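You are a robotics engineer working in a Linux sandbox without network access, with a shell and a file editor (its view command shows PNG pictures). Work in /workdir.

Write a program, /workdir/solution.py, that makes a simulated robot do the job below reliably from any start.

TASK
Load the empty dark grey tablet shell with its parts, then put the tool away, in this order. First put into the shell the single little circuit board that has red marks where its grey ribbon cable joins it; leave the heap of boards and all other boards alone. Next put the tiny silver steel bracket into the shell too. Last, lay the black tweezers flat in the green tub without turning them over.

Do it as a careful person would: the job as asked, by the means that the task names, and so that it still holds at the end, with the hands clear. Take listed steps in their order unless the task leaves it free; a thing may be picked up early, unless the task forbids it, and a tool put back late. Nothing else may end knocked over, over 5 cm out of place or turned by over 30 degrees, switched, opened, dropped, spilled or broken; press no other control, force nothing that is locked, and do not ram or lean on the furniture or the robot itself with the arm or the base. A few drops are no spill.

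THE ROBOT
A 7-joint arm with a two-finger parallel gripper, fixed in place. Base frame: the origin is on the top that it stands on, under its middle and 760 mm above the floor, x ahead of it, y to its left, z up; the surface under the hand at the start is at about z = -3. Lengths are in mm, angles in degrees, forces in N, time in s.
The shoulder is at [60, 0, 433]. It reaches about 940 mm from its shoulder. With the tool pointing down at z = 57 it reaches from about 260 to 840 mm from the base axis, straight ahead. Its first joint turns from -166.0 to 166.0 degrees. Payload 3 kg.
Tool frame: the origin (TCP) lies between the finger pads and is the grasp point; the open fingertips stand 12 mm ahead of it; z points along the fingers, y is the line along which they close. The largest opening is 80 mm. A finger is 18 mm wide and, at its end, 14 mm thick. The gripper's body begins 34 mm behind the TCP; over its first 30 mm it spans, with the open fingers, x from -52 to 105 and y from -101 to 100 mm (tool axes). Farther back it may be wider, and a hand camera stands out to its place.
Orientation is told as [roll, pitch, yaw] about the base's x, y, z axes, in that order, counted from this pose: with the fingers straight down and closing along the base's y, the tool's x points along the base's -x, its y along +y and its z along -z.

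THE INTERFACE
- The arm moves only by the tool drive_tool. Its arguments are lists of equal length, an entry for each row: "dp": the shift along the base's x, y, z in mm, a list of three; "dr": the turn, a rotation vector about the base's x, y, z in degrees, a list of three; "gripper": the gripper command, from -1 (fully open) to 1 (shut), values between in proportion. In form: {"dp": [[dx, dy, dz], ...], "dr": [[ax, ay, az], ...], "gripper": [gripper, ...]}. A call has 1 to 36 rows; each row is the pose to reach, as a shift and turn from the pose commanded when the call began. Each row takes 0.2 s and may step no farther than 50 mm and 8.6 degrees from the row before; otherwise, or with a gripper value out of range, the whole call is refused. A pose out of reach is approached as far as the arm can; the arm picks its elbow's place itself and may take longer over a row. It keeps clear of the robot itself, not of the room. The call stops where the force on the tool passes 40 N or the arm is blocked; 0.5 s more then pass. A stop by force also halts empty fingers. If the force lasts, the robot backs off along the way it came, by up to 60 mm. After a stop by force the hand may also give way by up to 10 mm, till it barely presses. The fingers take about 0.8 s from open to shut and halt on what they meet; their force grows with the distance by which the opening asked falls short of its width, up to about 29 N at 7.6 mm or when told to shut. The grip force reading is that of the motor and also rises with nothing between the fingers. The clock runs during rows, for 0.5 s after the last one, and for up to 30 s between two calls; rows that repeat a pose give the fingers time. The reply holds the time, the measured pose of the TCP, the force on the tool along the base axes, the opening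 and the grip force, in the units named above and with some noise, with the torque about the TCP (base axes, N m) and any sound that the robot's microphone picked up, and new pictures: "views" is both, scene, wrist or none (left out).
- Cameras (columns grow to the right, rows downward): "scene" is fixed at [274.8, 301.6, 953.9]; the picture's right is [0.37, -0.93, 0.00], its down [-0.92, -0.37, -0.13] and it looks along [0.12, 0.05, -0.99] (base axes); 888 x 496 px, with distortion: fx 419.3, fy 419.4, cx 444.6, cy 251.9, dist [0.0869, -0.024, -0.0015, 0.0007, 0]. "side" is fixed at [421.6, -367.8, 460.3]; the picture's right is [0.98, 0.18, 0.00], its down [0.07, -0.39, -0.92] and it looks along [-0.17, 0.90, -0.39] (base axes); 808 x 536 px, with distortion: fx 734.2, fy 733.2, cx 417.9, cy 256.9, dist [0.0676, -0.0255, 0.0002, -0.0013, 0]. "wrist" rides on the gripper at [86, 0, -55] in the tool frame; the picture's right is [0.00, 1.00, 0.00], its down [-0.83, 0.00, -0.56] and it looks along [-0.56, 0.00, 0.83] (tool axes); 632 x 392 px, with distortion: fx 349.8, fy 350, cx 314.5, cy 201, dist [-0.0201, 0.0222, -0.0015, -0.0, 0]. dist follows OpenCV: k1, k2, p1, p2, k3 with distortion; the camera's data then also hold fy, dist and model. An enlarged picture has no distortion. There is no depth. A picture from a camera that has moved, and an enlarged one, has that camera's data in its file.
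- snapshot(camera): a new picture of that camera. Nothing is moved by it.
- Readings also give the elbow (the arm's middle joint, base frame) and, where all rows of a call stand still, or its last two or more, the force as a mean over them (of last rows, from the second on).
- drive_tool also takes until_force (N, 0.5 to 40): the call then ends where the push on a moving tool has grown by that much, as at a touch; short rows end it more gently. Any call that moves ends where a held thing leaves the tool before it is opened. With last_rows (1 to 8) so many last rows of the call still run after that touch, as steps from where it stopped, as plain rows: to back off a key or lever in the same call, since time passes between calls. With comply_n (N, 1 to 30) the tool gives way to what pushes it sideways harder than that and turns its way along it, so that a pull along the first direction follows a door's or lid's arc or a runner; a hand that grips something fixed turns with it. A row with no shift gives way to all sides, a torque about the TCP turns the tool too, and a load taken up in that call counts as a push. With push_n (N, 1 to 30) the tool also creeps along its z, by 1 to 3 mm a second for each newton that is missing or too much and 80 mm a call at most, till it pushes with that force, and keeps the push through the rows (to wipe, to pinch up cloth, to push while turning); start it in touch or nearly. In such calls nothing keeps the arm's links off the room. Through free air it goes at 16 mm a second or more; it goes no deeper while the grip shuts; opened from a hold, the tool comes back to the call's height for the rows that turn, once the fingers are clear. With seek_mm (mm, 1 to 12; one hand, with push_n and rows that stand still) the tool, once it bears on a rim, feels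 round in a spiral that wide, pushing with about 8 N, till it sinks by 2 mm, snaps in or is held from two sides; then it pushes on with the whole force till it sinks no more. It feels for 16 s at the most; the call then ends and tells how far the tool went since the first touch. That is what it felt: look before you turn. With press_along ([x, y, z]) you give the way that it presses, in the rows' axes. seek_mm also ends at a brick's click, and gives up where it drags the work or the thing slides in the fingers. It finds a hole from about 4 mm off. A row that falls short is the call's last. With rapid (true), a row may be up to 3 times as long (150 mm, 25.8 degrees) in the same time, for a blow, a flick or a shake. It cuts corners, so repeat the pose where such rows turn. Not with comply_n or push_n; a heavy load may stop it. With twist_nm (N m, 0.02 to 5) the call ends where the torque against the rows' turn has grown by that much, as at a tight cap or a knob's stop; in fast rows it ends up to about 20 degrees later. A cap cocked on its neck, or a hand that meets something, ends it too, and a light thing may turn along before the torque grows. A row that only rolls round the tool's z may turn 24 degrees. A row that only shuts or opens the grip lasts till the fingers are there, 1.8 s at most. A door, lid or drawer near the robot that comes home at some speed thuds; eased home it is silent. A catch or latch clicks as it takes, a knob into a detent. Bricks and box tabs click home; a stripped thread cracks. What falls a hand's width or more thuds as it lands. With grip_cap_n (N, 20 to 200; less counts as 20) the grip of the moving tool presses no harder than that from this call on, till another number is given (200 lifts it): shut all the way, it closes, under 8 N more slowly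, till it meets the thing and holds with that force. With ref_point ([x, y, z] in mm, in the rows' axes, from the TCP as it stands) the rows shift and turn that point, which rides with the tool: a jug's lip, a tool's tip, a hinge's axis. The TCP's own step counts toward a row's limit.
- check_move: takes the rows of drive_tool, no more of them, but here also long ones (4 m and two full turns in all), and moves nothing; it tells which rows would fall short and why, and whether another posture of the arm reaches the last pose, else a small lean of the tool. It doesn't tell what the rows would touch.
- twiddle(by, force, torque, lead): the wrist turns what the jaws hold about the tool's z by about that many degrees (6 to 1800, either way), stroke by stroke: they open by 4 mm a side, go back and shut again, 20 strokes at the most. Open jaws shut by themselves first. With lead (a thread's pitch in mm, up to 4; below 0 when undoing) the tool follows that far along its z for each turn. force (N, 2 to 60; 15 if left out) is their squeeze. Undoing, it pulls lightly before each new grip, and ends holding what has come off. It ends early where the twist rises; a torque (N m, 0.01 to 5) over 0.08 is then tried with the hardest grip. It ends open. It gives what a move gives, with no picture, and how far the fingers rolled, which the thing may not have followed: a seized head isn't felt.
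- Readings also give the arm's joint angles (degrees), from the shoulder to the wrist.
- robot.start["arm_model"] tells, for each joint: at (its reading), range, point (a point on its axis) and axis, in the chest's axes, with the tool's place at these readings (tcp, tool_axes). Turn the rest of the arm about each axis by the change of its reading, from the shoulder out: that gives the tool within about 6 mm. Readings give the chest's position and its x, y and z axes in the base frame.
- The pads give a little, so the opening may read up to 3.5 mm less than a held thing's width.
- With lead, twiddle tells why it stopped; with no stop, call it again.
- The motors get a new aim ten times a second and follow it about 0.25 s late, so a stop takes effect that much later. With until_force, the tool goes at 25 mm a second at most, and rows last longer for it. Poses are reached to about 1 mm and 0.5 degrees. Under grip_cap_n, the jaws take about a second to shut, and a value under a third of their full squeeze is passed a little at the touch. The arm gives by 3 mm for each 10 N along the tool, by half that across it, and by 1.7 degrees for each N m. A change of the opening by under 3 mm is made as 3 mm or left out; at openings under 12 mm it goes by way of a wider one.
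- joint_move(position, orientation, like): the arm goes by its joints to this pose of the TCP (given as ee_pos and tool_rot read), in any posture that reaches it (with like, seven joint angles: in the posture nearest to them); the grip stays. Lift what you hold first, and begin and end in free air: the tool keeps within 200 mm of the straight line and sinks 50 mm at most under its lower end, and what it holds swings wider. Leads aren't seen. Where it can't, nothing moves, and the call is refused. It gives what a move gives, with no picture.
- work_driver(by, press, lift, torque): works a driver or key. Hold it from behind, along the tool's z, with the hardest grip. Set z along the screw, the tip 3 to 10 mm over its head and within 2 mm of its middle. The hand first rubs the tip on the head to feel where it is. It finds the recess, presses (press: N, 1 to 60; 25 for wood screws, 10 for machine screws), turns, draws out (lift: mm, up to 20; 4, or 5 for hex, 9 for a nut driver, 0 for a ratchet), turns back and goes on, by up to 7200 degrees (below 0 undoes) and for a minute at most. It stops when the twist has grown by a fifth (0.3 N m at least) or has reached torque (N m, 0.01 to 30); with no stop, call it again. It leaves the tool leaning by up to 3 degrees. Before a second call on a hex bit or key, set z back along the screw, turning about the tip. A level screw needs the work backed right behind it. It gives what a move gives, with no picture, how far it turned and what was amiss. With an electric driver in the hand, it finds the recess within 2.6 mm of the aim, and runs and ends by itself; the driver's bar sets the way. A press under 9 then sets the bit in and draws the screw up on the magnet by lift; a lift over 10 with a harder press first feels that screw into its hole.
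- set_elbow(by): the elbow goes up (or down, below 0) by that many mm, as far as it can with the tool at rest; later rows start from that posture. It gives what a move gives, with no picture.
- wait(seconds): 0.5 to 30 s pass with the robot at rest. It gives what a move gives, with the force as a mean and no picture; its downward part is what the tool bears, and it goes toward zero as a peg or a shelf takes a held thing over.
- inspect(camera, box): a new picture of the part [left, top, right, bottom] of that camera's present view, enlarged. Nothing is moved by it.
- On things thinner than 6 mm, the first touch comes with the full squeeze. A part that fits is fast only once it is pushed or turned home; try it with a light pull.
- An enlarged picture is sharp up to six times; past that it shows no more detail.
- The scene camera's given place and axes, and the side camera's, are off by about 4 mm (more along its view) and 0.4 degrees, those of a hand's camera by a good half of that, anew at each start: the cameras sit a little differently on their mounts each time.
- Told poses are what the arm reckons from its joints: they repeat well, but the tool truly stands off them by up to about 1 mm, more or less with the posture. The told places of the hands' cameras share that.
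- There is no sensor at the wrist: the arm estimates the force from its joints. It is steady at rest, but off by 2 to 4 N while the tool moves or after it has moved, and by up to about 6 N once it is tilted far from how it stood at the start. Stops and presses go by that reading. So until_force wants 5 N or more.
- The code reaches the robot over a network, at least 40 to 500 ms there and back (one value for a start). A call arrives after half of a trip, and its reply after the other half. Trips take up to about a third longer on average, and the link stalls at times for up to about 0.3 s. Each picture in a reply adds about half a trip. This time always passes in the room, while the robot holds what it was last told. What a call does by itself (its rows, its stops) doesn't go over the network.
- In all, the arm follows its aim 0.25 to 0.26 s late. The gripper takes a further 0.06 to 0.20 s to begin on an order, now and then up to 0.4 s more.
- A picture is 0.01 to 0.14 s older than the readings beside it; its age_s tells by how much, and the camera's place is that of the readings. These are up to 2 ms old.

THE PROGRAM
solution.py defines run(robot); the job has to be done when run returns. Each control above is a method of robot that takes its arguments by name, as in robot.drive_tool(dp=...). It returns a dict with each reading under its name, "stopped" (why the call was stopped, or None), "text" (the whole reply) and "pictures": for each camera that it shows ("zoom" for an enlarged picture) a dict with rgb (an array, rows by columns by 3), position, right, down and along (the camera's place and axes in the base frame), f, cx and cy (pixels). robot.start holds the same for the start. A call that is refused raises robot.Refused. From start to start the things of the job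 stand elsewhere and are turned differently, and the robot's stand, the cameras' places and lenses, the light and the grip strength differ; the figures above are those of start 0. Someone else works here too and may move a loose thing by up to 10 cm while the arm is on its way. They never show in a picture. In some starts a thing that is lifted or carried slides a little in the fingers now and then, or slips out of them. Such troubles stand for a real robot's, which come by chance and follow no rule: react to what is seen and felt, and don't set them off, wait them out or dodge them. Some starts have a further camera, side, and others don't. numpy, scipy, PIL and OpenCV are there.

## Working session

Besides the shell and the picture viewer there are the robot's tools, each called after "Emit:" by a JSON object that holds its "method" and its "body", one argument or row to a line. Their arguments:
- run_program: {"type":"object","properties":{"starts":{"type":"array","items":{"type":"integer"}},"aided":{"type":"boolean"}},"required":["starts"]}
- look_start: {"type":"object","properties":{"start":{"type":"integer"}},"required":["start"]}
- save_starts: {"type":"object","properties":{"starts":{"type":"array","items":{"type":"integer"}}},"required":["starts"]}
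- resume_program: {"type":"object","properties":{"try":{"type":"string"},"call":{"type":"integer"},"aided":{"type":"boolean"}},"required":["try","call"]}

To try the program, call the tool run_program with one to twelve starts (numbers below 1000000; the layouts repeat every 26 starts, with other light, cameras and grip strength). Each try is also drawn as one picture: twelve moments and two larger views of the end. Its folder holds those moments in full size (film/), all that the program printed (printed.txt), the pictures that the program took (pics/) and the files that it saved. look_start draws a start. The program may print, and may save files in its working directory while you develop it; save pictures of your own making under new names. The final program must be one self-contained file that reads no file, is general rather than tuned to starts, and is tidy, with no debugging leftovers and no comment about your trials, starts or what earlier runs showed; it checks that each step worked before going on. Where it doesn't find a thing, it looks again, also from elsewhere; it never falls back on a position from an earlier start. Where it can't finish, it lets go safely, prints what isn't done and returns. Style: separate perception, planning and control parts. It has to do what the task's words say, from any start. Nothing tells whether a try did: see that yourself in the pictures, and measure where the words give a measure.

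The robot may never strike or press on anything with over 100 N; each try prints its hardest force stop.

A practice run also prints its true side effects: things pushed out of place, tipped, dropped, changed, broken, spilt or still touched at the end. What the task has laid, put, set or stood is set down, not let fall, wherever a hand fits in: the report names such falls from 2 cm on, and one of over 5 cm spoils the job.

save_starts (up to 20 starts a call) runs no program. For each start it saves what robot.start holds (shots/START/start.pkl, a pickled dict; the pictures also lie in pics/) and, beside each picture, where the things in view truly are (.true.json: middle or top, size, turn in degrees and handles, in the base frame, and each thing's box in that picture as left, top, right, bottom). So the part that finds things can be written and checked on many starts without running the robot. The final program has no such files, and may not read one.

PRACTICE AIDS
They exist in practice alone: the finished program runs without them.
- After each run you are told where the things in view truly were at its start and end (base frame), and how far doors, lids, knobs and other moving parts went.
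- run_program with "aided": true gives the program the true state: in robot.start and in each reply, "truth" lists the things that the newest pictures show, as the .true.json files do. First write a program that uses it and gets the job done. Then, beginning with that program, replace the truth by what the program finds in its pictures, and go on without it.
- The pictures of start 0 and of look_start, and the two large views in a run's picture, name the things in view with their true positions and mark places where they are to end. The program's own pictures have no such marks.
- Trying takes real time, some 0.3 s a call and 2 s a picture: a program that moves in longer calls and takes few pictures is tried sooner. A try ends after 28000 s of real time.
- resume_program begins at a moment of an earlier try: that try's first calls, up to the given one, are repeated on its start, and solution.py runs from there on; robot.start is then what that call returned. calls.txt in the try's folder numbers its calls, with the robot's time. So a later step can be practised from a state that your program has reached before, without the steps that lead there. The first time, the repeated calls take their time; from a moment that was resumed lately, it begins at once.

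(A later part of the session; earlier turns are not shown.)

```bash
cd /workdir && ls src dev && wc -l src/* && cat src/10_model.py src/20_picture.py
```

```text
dev:
aided_job.py
data.py
dev.sh
ds.py
e.py
ed.py
edit1.py
ev.py
fp.sh
lib0.py
mk.sh
mont.py
plan_all.py
show.py
slides.py
spy.py
summ.py
t1.py
t2.py
t3.py
t4.py
x1.py

src:
10_model.py
20_picture.py
21_find.py
22_bench.py
30_plan.py
40_control.py
50_job.py
  107 src/10_model.py
   99 src/20_picture.py
  310 src/21_find.py
   80 src/22_bench.py
  387 src/30_plan.py
  139 src/40_control.py
  161 src/50_job.py
 1283 total
"""Loads the tablet shell with the marked board and the bracket, then lays the tweezers in the tub.

Parts: things and geometry, perception, planning, control, and the job that ties them together.
Lengths are in mm, angles in degrees, forces in N, places in the robot's base frame.
"""
import itertools
from dataclasses import dataclass, replace
from functools import cached_property
from typing import Callable

import cv2
import numpy as np
from scipy import ndimage, optimize
from scipy.spatial.transform import Rotation

# ======================================================================================
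# Things and geometry
# ======================================================================================

PARTS = BOARD, BRACKET, TWEEZERS = "board", "bracket", "tweezers"
SHELL, TUB, SPONGE, SHAKER, CONSOLE = "shell", "tub", "sponge", "screw shaker", "belt console"

# Length along the thing's own x, width and height. The board's x runs along its ribbon,
# that of the tweezers towards their tips.
SIZE = {
    BOARD: (26, 44, 3.5), BRACKET: (26, 8, 3), TWEEZERS: (120, 7, 9), SHELL: (236, 146, 9),
    TUB: (190, 100, 35), SPONGE: (92, 67, 32), SHAKER: (110, 110, 30), CONSOLE: (208, 146, 58),
}
RIBBON_LENGTH, RIBBON_WIDTH = 132, 8
FLOOR = {SHELL: 3.0, TUB: 2.0, SPONGE: 32.0}                      # height at which they bear a load
FLAT = {SHELL: (72, 60), TUB: (84, 38), SPONGE: (41, 27)}         # half sizes of the level part
SHELL_INSIDE = (108, 62)
STOP_BUTTON = (56, -36)


def spin(yaw):
    """The 2 x 2 matrix of a turn in the plane."""
    c, s = np.cos(np.radians(yaw)), np.sin(np.radians(yaw))
    return np.array([[c, -s], [s, c]])


def distance(a, b):
    return float(np.linalg.norm(np.subtract(a, b)))


def wrap(angle, period=360.0):
    return (angle + period / 2) % period - period / 2


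def corners(half_x, half_y):
    return np.array([[1, 1], [-1, 1], [-1, -1], [1, -1]]) * [half_x, half_y]


def grid(*axes):
    """All combinations of the given coordinates, one to a row."""
    return np.stack(np.meshgrid(*axes, indexing="ij"), -1).reshape(-1, len(axes)).astype(float)


@dataclass(frozen=True, eq=False)
class Thing:
    """Where a thing lies: its middle, its turn and the height of what it rests on."""
    kind: str
    xy: np.ndarray
    yaw: float
    z: float = 0.0
    score: float = 0.0

    def to_base(self, points):
        return np.asarray(points, float) @ spin(self.yaw).T + self.xy

    def to_own(self, points):
        return (np.asarray(points, float) - self.xy) @ spin(self.yaw)

    def covers(self, points, margin=0.0):
        return bool(np.all(np.abs(self.to_own(points)) <= np.array(SIZE[self.kind][:2]) / 2 + margin))

    def outline(self):
        return self.to_base(corners(SIZE[self.kind][0] / 2, SIZE[self.kind][1] / 2))

    def shift_from(self, other):
        """How far a corner of this sighting lies from the nearest corner of the other, at most."""
        gaps = np.linalg.norm(self.outline()[:, None] - other.outline()[None], axis=2)
        return float(gaps.min(axis=1).max())


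@dataclass(frozen=True, eq=False)
class Pose:
    """A pose of the hand. Hand axes: x the way the camera faces, y across the fingers, z up."""
    at: np.ndarray
    yaw: float
    pitch: float = 0.0
    roll: float = 0.0

    @property
    def turn(self):
        return Rotation.from_euler("xyz", [self.roll, self.pitch, self.yaw], degrees=True)

    def shifted(self, by):
        return replace(self, at=self.at + by)

    def raised(self, by):
        return self.shifted([0, 0, by])

    def at_height(self, z):
        return self.raised(z - self.at[2])


# ======================================================================================
# Perception
# ======================================================================================

PAD_EDGES = np.array([[-9, 10.5, -10], [-9, 10.5, 6.4], [-9, 1.5, 14.5]])   # hand axes, y from the pad's face
FINGER_HULL = np.vstack([grid([-10, 10], [-3, 17], [-14, 5]), grid([-13, 13], [-3, 34], [22])])


def colour_cast(rgb):
    """The tint, as a factor for each colour, of the nearly grey parts of a picture."""
    pixels = np.asarray(rgb, np.float32)[::2, ::2].reshape(-1, 3)
    pixels = pixels[(pixels.min(axis=1) > 90) & (pixels.max(axis=1) < 240)]
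    tints, cast = pixels / pixels[:, 1:2], np.ones(3, np.float32)
    for tolerance in (0.16, 0.1, 0.07):
        grey = tints[np.abs(tints - cast).max(axis=1) < tolerance]
        if len(grey) > 100:
            cast = np.median(grey, axis=0)
    return cast


class Picture:
    """A camera's picture with its geometry. `offset` corrects the camera's told place."""

    def __init__(self, data, cast=1.0, offset=0.0):
        rgb = np.asarray(data["rgb"], np.float32)
        self.rgb = np.where(rgb > 248, rgb, np.minimum(rgb / cast, 255))
        self.usable = np.ones(self.rgb.shape[:2], np.float32)
        self.usable[:2] = 0
        self.place = np.asarray(data["position"], float) + offset
        self.axes = np.array([data["right"], data["down"], data["along"]], float)
        self.focal = np.array([data["f"], data.get("fy", data["f"])], float)
        self.centre = np.array([data["cx"], data["cy"]], float)
        self.distortion = np.asarray(data.get("dist", np.zeros(5)), float)

    def project(self, points):
        """The pixels at which points appear; far off the picture for those out of view."""
        local = (np.asarray(points, float) - self.place) @ self.axes.T
        x, y = (np.clip(local[..., i] / np.maximum(local[..., 2], 1e-6), -1.5, 1.5) for i in (0, 1))
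        k1, k2, p1, p2, k3 = self.distortion
        r2 = x * x + y * y
        gain = 1 + r2 * (k1 + r2 * (k2 + r2 * k3))
        bent = np.stack([x * gain + 2 * p1 * x * y + p2 * (r2 + 2 * x * x),
                         y * gain + 2 * p2 * x * y + p1 * (r2 + 2 * y * y)], axis=-1)
        return bent * self.focal + self.centre

    def aim(self):
        """The spot of the bench in the middle of the picture."""
        return (self.place - self.axes[2] * self.place[2] / self.axes[2, 2])[:2]

    def frames(self, thing):
        """Whether the whole top of the thing is within the picture's borders."""
        pixels = self.project(np.insert(thing.outline(), 2, thing.z + SIZE[thing.kind][2], axis=1))
        return bool(np.all((pixels > 0) & (pixels < self.usable.shape[::-1])))

    def hide(self, points):
        """Marks the part of the picture that a body with these corners covers as unusable."""
        cv2.fillConvexPoly(self.usable, cv2.convexHull(self.project(points).astype(np.int32)), 0)

    def sample(self, places, z):
        """The colours seen at a grid of places on a level plane, and which of them the picture shows."""
        pixels = self.project(np.insert(places, 2, z, axis=2)).astype(np.float32)
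        rgb = cv2.remap(self.rgb, pixels, None, cv2.INTER_LINEAR, borderMode=cv2.BORDER_REPLICATE)
        return rgb, cv2.remap(self.usable, pixels, None, cv2.INTER_NEAREST)


def on_fingers(points, pose, opening):
    """Points given for one finger, in the base frame for each of the two."""
    return [pose.turn.apply((points + [0, opening / 2, 0]) * [1, side, 1]) + pose.at for side in (1, -1)]


def board_hulls(board):
    """The corners of a board and of its ribbon, which hangs down to the bench from a raised one."""
    heights = np.maximum(board.z + np.repeat([2, -4, -18], 2), 4)
    return (np.insert(board.to_base(corners(14, 23)), 2, board.z + 2, axis=1),
            np.column_stack([board.to_base(grid([13, 80, 148], [-6, 6])), heights]))


def find_mount_error(data, pose, opening):
    """How far the wrist camera sits from its told place, in hand axes, from where it shows the pads."""
    picture = Picture(data)
    light = np.log(picture.rgb.mean(axis=2) + 20)
    pads, seen = on_fingers(PAD_EDGES, pose, opening), []
    for pad in pads:
        upper, corner, lower = picture.project(pad)
        wedge = np.zeros((61, 61), np.float32)
        cv2.fillConvexPoly(wedge, np.int32([4 * (upper - corner), (0, 0), 4 * (lower - corner)]) + 30, 1)
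        edges = ndimage.gaussian_filter(wedge, 3) - ndimage.gaussian_filter(wedge, 0.8)
        match = cv2.filter2D(light, -1, edges - np.abs(edges) * edges.sum() / np.abs(edges).sum())
        rows, columns = np.indices(match.shape)
        match[np.hypot(columns - corner[0], rows - corner[1]) > 32] = -np.inf
        seen.append(np.unravel_index(match.argmax(), match.shape)[::-1])

    def misfit(error):
        return (picture.project([pad[1] - pose.turn.apply(error) for pad in pads]) - seen).ravel()

    fit = optimize.least_squares(misfit, np.zeros(3))
    return fit.x if np.abs(fit.fun).max() < 5 else np.zeros(3)
```

```bash
cd /workdir && cat src/21_find.py src/22_bench.py
```

```text
def ramp(values, zero, one):
    return np.clip((values - zero) / (one - zero), 0, 1)


class Cues:
    """What each cell of a view from above looks like. Colours are told as shares from 0 to 1."""

    def __init__(self, rgb, shown, cell):
        self.shown, self.cell = shown, cell
        red, self.light, blue = np.log(rgb + 8).transpose(2, 0, 1).copy()
        self.over_red, self.over_blue = self.light - red, self.light - blue     # the lead of green

    @cached_property
    def neutral(self):
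        return ramp(np.abs(self.over_red), 0.18, 0.09) * ramp(np.abs(self.over_blue + 0.04), 0.24, 0.14)

    @cached_property
    def dark_grey(self):
        return self.neutral * ramp(self.light, 5.2, 5.0) * ramp(self.light, 3.5, 4.0)

    @cached_property
    def cream(self):
        return ramp(self.light, 4.9, 5.15) * ramp(self.over_red, 0.12, 0.06) * (1 - self.yellow)

    @cached_property
    def leaf_green(self):
        """The green of the tub and the sponge, as against the bluish green of the mat and the belt."""
        hue = ramp(self.over_blue - self.over_red / 2, -0.03, 0.04) * ramp(self.over_red, 0.1, 0.2)
        return hue * ramp(self.over_blue, 0.14, 0.22) * ramp(self.light, 3.6, 4.0)

    @cached_property
    def yellow(self):
        return ramp(self.over_blue, 0.3, 0.5) * ramp(np.abs(self.over_red + 0.1), 0.3, 0.2)

    @cached_property
    def red(self):
        return ramp(self.over_red + np.maximum(self.over_blue, 0), -0.05, -0.35)

    @cached_property
    def edge(self):
        size = 2 * max(1, round(1.5 / self.cell)) + 1
        layers = cv2.GaussianBlur(np.dstack([self.light, 2 * self.over_red, 2 * self.over_blue]), (3, 3), 0.7)
        steps = cv2.morphologyEx(layers, cv2.MORPH_GRADIENT, np.ones((size, size))).max(axis=2)
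        return ramp(steps, 0.15, 0.6)

    @cached_property
    def open_ground(self):
        """Green or light: what the tweezers can be seen against."""
        return np.maximum(ramp(self.over_red, 0.06, 0.14) * ramp(self.light, 3.7, 4.0), ramp(self.light, 4.7, 4.9))

    @cached_property
    def steel(self):
        return np.minimum(self.light, 5.3) - np.clip(self.over_red, 0, 0.5) - np.clip(self.over_blue, 0, 0.4)

    @cached_property
    def black(self):
        return -np.minimum(self.light, 5.0) - np.clip(self.over_red, 0, 0.3) * 1.5 - ramp(self.light, 4.7, 5.1) * 0.3


class Boxes:
    """Means of a cue over a box, for a thing with the given turn at each spot of a square grid."""

    def __init__(self, cues, yaw, spots):
        self.cues, self.cell, self.spots = cues, cues.cell, spots
        self.middle = len(cues.shown) // 2
        self.turn = cv2.getRotationMatrix2D((self.middle, self.middle), yaw, 1)
        self.turned, self.means = {}, {}

    def _sum(self, cue, size):
        if cue not in self.turned:
            layer = getattr(self.cues, cue) * self.cues.shown
            self.turned[cue] = cv2.warpAffine(layer, self.turn, layer.shape)
        return cv2.blur(self.turned[cue], size, anchor=(0, 0))

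    def __call__(self, cue, x, y, unseen=np.nan):
        """The box spans x and y in the thing's axes; `unseen` stands in where the picture lacks it."""
        size = tuple(max(1, round(abs(high - low) / self.cell)) for low, high in (x, y))
        key = (cue, size, unseen)
        if key not in self.means:
            share = self._sum("shown", size)
            self.means[key] = np.where(share > 0.5, self._sum(cue, size) / (share + 1e-6), np.float32(unseen))
        left, top = (self.middle - self.spots + round((sum(span) / self.cell - cells + 1) / 2)
                     for span, cells in zip((x, y), size))
        return self.means[key][top:top + 2 * self.spots + 1, left:left + 2 * self.spots + 1]


def borders(kind, inner, outer, share=0.8):
    """Strips along the four sides of a thing, between two distances from its outline."""
    a, b = SIZE[kind][0] / 2, SIZE[kind][1] / 2
    return ([((s * (a + inner), s * (a + outer)), (-share * b, share * b)) for s in (1, -1)]
            + [((-share * a, share * a), (s * (b + inner), s * (b + outer))) for s in (1, -1)])


def mean(maps):
    maps = list(maps)
    return sum(maps) / len(maps)


def rate_slab(box, kind, colour, beyond):
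    """High where a colour fills the thing's outline, ends there in edges and is absent beyond it."""
    fill = mean(box(colour, *strip, unseen=0.5) for strip in borders(kind, -SIZE[kind][1] / 3, 0))
    spills = np.array([box(colour, *strip, unseen=0.4) for strip in borders(kind, *beyond)])
    edges = mean(box("edge", *strip, unseen=0.2) for strip in borders(kind, -2, 1))
    return (fill - 0.6 * spills.mean(axis=0) - 0.4 * spills.max(axis=0)) * (0.4 + 0.6 * edges)


def rate_shell(box):
    return rate_slab(box, SHELL, "dark_grey", (0, 16))


def rate_tub(box):
    return rate_slab(box, TUB, "leaf_green", (15, 45))


def rate_sponge(box):
    return rate_slab(box, SPONGE, "leaf_green", (0, 14))


def rate_shaker(box):
    fill = np.minimum(box("neutral", (-52, 52), (-18, 18)), box("neutral", (-18, 18), (-52, 52)))
    light = box("light", (-38, 38), (-38, 38))
    spill = mean(box("neutral", *strip, unseen=0.3) * ramp(box("light", *strip, unseen=0) - light, 0.5, 0.2)
                 for strip in borders(SHAKER, 0, 30, share=0.5))
    return (fill - spill) * ramp(light, 4.9, 4.7) * ramp(box("edge", (-32, 32), (-32, 32)), 0, 0.2)


def rate_console(box):
    x, y = STOP_BUTTON
    collar, button = (box(colour, (x - r, x + r), (y - r, y + r)) for colour, r in (("yellow", 25), ("red", 50)))
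    display = 1 - box("cream", (32, 88), (18, 46), unseen=0.5)
    top = mean(box("cream", *strip, unseen=0.6) for strip in borders(CONSOLE, -14, 0))
    return np.tanh(4 * collar) * ramp(button, 0.01, 0.05) * display * top


BOARD_PADS = [((-12, -2.5), (15.2, 21.5)), ((5.3, 12), (15.6, 21.5)), ((-13, -6.2), (-4.2, 4.2)),
              ((-0.7, 5.5), (-7.5, 7.5)), ((-11.7, 1.1), (-21.5, -15.2)), ((3.5, 12), (-21.4, -15.8))]
BOARD_GAPS = [((-4.5, 5), (8, 15)), ((-4.5, 5), (-15, -8)), ((-6, -1), (-8, 8)),
              ((-13, -5), (4.5, 8)), ((-13, -5), (-8, -4.5))]


def rate_board(box):
    """Light pads on a dark base, red marks along the ribbon's side, and no other boards around."""
    dark = mean(box("light", *gap) for gap in BOARD_GAPS)
    pads = np.tanh([1.2 * (box("light", *pad) - dark) for pad in BOARD_PADS])
    pads = (pads.mean(axis=0) + pads.min(axis=0)) / 2
    marks = np.minimum(box("red", (6, 11), (0, 15)), box("red", (5, 10), (-14, 0)))
    marks = marks - box("red", (-13, 2), (-22, 22))
    clutter = mean(box("edge", *strip, unseen=0.3) for strip in borders(BOARD, 4, 30, share=1.5))
    return np.maximum(pads + 0.3, 0) * np.tanh(4 * marks) * ramp(clutter, 0.6, 0.35)


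def rate_bracket(box):
    """An even, colourless bar that stands out from what lies beside it on all sides."""
    halves = [(-12.5, 0), (0, 12.5)]
    inside = [box("steel", half, (-3.5, 3.5)) for half in halves]
    steps = np.array([bar - box("steel", x, y) for bar, half, end in zip(inside, halves, (-1, 1))
                      for x, y in ((half, (4.5, 8)), (half, (-8, -4.5)), ((13 * end, 17 * end), (-3.5, 3.5)))])
    hidden = np.isnan(steps)
    steps = np.tanh(1.5 * np.where(hidden, np.nansum(steps, axis=0) / 6, steps))
    on_white = mean(box("cream", *strip) for strip in borders(BRACKET, 3, 12)) > 0.9
    steps *= np.where(on_white, -2, 1)
    colourless = box("neutral", (-11, 11), (-2.5, 2.5))
    return (steps.mean(axis=0) + steps.min(axis=0)) / 2 * colourless * (hidden.sum(axis=0) <= 2)


def rate_tweezers(box):
    """A dark line on open ground that does not go on beyond its two ends."""
    def ridge(start):
        line, *flanks = (box("black", (start, start + 20), y) for y in ((-2.5, 2.5), (4.5, 9.5), (-9.5, -4.5)))
        return np.tanh(4 * (line - np.fmax(*flanks)))

    parts = np.array([ridge(start) for start in range(-60, 60, 20)])
    beyond = np.fmax(np.fmax(ridge(-86), ridge(66)), 0)
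    ground = np.fmin(box("open_ground", (-60, 60), (5, 15)), box("open_ground", (-60, 60), (-15, -5)))
    return (0.8 * parts.mean(axis=0) + 0.2 * parts.min(axis=0) - 0.6 * beyond) * ramp(ground, 0.3, 0.8)


class Closeup:
    """A fine view from above in a thing's own axes, against which drawings of the thing are matched."""

    def __init__(self, picture, thing, half_size, cell):
        self.thing, self.cell = thing, cell
        self.plane = thing.z + PATTERNS[thing.kind].height
        own = np.dstack(np.meshgrid(*(np.arange(-half, half + cell / 2, cell) for half in half_size)))
        self.corner = own[0, 0]
        self.cues = Cues(*picture.sample(thing.to_base(own), self.plane), cell)

    def draw(self, shapes, stroke):
        drawing = np.zeros(np.multiply(self.cues.shown.shape, 3), np.uint8)
        for shape in shapes:
            pixels = [np.round((shape - self.corner) / self.cell * 3 + 1).astype(np.int32)]
            cv2.fillPoly(drawing, pixels, 1)
            cv2.polylines(drawing, pixels, True, 1, stroke)
        return cv2.GaussianBlur(drawing.astype(np.float32), (0, 0), 3)[1::3, 1::3]

    def match(self, seen, drawing, turns, play):
        """The thing, shifted and turned to where its drawing fits best; the score tells how well."""
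        fits, cells = [], round(play / self.cell)
        for turn in turns:
            likeness = cv2.matchTemplate(seen, drawing(turn)[cells:-cells, cells:-cells], cv2.TM_CCOEFF_NORMED)
            _, score, _, spot = cv2.minMaxLoc(likeness)
            xy = self.thing.to_base((np.array(spot) - cells) * self.cell)
            fits.append(replace(self.thing, xy=xy, yaw=self.thing.yaw + turn, score=score))
        return max(fits, key=lambda fit: fit.score)


def confirm_bracket(picture, thing):
    """Matches the sharp outline, which tells the bracket from a lamp's reflection or a corner of paper."""
    view = Closeup(picture, thing, (20, 11), 0.35)

    def detail(layer):
        around = ndimage.gaussian_filter(layer * view.cues.shown, 4) / (ndimage.gaussian_filter(view.cues.shown, 4) + 1e-6)
        rest = (layer - around) * view.cues.shown
        return np.tanh(rest / (2 * rest.std() + 1e-6))

    def drawing(turn):
        return detail(view.draw([Thing(BRACKET, np.zeros(2), turn).outline()], 1))

    fit = view.match(detail(view.cues.steel), drawing, np.arange(-6, 7), 3)
    return replace(fit, score=fit.score * ramp(thing.score, -1.2, 0.6))


def confirm_tweezers(picture, thing):
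    """Matches the silhouette of the two legs, which tells the tips from the tail and tweezers from a seam."""
    view = Closeup(picture, thing, (90, 22.5), 0.5)
    cues = view.cues
    x = np.array([-60, -38, -10, 10, 60, 60, 10, -10, -38, -60], float)
    rise = np.interp(x, [-60, -10, 10, 60], [2.3, 4.4, 4.4, 0.6]) * np.repeat([1, -1], 5)
    spread = np.interp(x, [-38, 60], [0.5, 3.0])

    def drawing(turn):
        legs = [np.column_stack([x, side * spread]) @ spin(turn).T for side in (-1, 1)]
        parallax = rise[:, None] / (picture.place[2] - view.plane)
        return view.draw([leg + (leg - thing.to_own(picture.place[:2])) * parallax for leg in legs], 5)

    dark = np.tanh(2 * (cues.black - ndimage.median_filter(cues.black, (51, 1), mode="nearest"))) * cues.shown
    fit = view.match(dark, drawing, grid([0, 180], np.arange(-2, 2.1, 0.5)).sum(axis=1), 8)
    flanks = np.dstack([cues.light, 2 * cues.over_red, 2 * cues.over_blue])[[29, -30], 60:-60]
    alike = ramp(np.abs(flanks[0] - flanks[1]).max(axis=1), 0.6, 0.25) * ramp(flanks[..., 1].min(axis=0), 0, 0.3)
    green = Closeup(picture, fit, (50, 8), 1).cues.over_red
    shadow = np.median(green[5:-5].min(axis=0) - 0.6 * green[[0, -1]].mean(axis=0))    # keeps the ground's hue
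    trust = ramp(thing.score, -0.6, 0.6) * ramp(alike.mean(), -1.2, 0.5) * ramp(shadow, 0.3, -0.03)
    return replace(fit, score=fit.score * trust)


@dataclass(frozen=True)
class Pattern:
    """How a kind of thing is found: the plane that it is seen in, and cell and angle steps, coarse to fine."""
    rate: Callable
    height: float
    extent: float
    period: float
    levels: tuple
    enough: float
    confirm: Callable = lambda picture, thing: thing


PATTERNS = {
    BOARD: Pattern(rate_board, 2.0, 58, 360, ((1.5, 10), (0.8, 3), (0.4, 1)), 0.6),
    BRACKET: Pattern(rate_bracket, 1.0, 27, 180, ((1.3, 12), (0.7, 4)), 0.55, confirm_bracket),
    TWEEZERS: Pattern(rate_tweezers, 4.5, 86, 180, ((1.7, 3), (0.9, 1)), 0.6, confirm_tweezers),
    SHELL: Pattern(rate_shell, 8.0, 150, 180, ((6, 6), (2.5, 2), (1.2, 0.7)), 0.45),
    TUB: Pattern(rate_tub, 35.0, 140, 180, ((5, 6), (2.5, 2), (1.2, 0.7)), 0.55),
    SPONGE: Pattern(rate_sponge, 32.0, 66, 180, ((3.5, 10), (1.5, 3), (0.8, 1)), 0.35),
    SHAKER: Pattern(rate_shaker, 25.0, 100, 90, ((2.5, 45), (2, 45)), 0.6),
    CONSOLE: Pattern(rate_console, 58.0, 130, 360, ((6, 8), (3, 2.5)), 0.4),
}
PLAIN_GROUND_BONUS = 0.15      # for parts on the sponge, in the shell or in the tub, where nothing resembles them


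def best_first(things):
    return sorted(things, key=lambda thing: -thing.score)


def best_spots(picture, guess, radius, yaws, cell, count):
    """For each turn, the best few places for the thing within a radius around the guess; best first."""
    pattern, spots = PATTERNS[guess.kind], int(np.ceil(radius / cell))
    cells = spots + int(pattern.extent / cell) + 3
    around = np.dstack(np.meshgrid(*[np.arange(-cells, cells + 1)] * 2)) * cell
    cues = Cues(*picture.sample(guess.xy + around, guess.z + pattern.height), cell)
    outside = np.hypot(*(np.indices((2 * spots + 1,) * 2) - spots)) > spots + 0.5
    found = []
    for yaw in yaws:
        scores = np.nan_to_num(pattern.rate(Boxes(cues, float(yaw), spots)), nan=-1).astype(np.float32)
        scores[outside] = -1
        for _ in range(count):
            _, score, _, spot = cv2.minMaxLoc(scores)
            xy = guess.xy + spin(yaw) @ (np.array(spot) - spots) * cell
            found.append(replace(guess, xy=xy, yaw=float(yaw), score=score))
            cv2.circle(scores, spot, int(pattern.extent / 2 / cell), -1, -1)
    return best_first(found)


def sightings(picture, kind, middle, radius, z=0.0, plausible=lambda thing: True):
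    """The likeliest places of a thing that rests at height z within a radius around a spot; best first."""
    pattern = PATTERNS[kind]
    cell, step = pattern.levels[0]
    guess, distinct = Thing(kind, np.asarray(middle, float), 0.0, z), []
    for thing in best_spots(picture, guess, radius, np.arange(0, pattern.period, step), cell, 3):
        if (thing.score > 0.05 and plausible(thing)
                and all(thing.shift_from(other) > SIZE[kind][0] / 3 for other in distinct)):
            distinct.append(thing)
    found = distinct[:6]
    for (wider, _), (cell, step) in itertools.pairwise(pattern.levels):
        found = [best_spots(picture, thing, 3 * wider, thing.yaw + step * np.arange(-3, 4), cell, 1)[0]
                 for thing in found]
    return best_first(pattern.confirm(picture, thing) for thing in found)




STRAY = 130.0                 # how far from its last place a thing is looked for in one picture
IN_REACH = (280.0, 1100.0)    # distances from the robot's base
WORK_RADIUS = 450.0           # around the tub; farther off stand the tall trays
SUPPORTS = {BOARD: (SPONGE, SHELL), BRACKET: (SPONGE, SHELL), TWEEZERS: (TUB,)}


class Bench:
    """What is known of the bench: the latest sighting of each kind of thing."""

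    def __init__(self, overview):
        self.known = {}
        self.middle, self.radius = overview.aim(), 700.0
        for kind in (TUB, SHELL, CONSOLE, SPONGE, SHAKER, TWEEZERS):
            self.spot(overview, kind, self.middle, self.radius)
            if TUB in self.known:
                self.middle, self.radius = self.known[TUB].xy, WORK_RADIUS

    def others(self, kind):
        return [thing for thing in self.known.values() if thing.kind != kind]

    def guess(self, kind):
        """The thing as last seen. Small parts not seen yet are first looked for on the sponge."""
        if kind in (BOARD, BRACKET) and kind not in self.known and SPONGE in self.known:
            return replace(self.known[SPONGE], kind=kind, z=FLOOR[SPONGE])
        return self.known.get(kind, Thing(kind, self.middle, 0.0))

    def support(self, thing):
        """The larger thing on or in which this one lies, or None."""
        margin = 3 if thing.kind in PARTS else 20
        larger = (other for other in self.others(thing.kind) if other.kind not in PARTS)
        return next((other for other in larger if other.covers(thing.xy, margin)), None)

    def candidates(self, picture, kind, middle, radius):
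        """Convincing sightings within a radius of a spot, best first."""
        def resting_on(support):
            return lambda thing: (self.support(thing) is support and distance(thing.xy, self.middle) < self.radius
                                  and IN_REACH[0] < np.linalg.norm(thing.xy) < IN_REACH[1])

        if kind == BRACKET and BOARD in self.known:
            for part in board_hulls(self.known[BOARD]):
                picture.hide(part)
        found = sightings(picture, kind, middle, radius, 0.0, resting_on(None))
        for support in self.others(kind):
            extent = np.hypot(*SIZE[support.kind][:2]) / 2
            if support.kind in SUPPORTS.get(kind, ()) and distance(support.xy, middle) < radius:
                on_top = sightings(picture, kind, support.xy, extent, FLOOR[support.kind], resting_on(support))
                found += [replace(thing, score=thing.score + PLAIN_GROUND_BONUS) for thing in on_top]
        return best_first(thing for thing in found if thing.score >= PATTERNS[kind].enough)

    def spot(self, picture, kind, middle, radius):
        """Notes the best sighting, if there is one, and returns it."""
        found = self.candidates(picture, kind, middle, radius)
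        if not found:
            return None
        self.known[kind] = found[0]
        return found[0]

    def update(self, picture, wanted):
        """Looks for a thing around its expected place, and renews what is known of its neighbours."""
        found = None
        for kind in (TUB, SHELL, SPONGE, SHAKER, BOARD, BRACKET, TWEEZERS):
            last = self.guess(kind)
            if kind == wanted.kind:
                found = self.spot(picture, kind, wanted.xy, STRAY)
            elif kind in (BOARD, BRACKET):
                if wanted.kind in (BOARD, BRACKET) and distance(last.xy, wanted.xy) < STRAY:
                    self.spot(picture, kind, last.xy, STRAY / 2)
            elif kind in self.known and kind != TWEEZERS and distance(last.xy, wanted.xy) < 170 and picture.frames(last):
                self.spot(picture, kind, last.xy, STRAY)
        return found

    def has_moved(self, picture, kind):
        """Whether a picture that may show only part of the thing has it clearly elsewhere."""
        last = self.known[kind]
        found = sightings(picture, kind, last.xy, STRAY, last.z)
        cell, step = PATTERNS[kind].levels[-1]
        here = best_spots(picture, last, 5, last.yaw + step * np.arange(-2, 3), cell, 1)[0]
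        return bool(found) and found[0].score > max(here.score, 0.15) + 0.15
```

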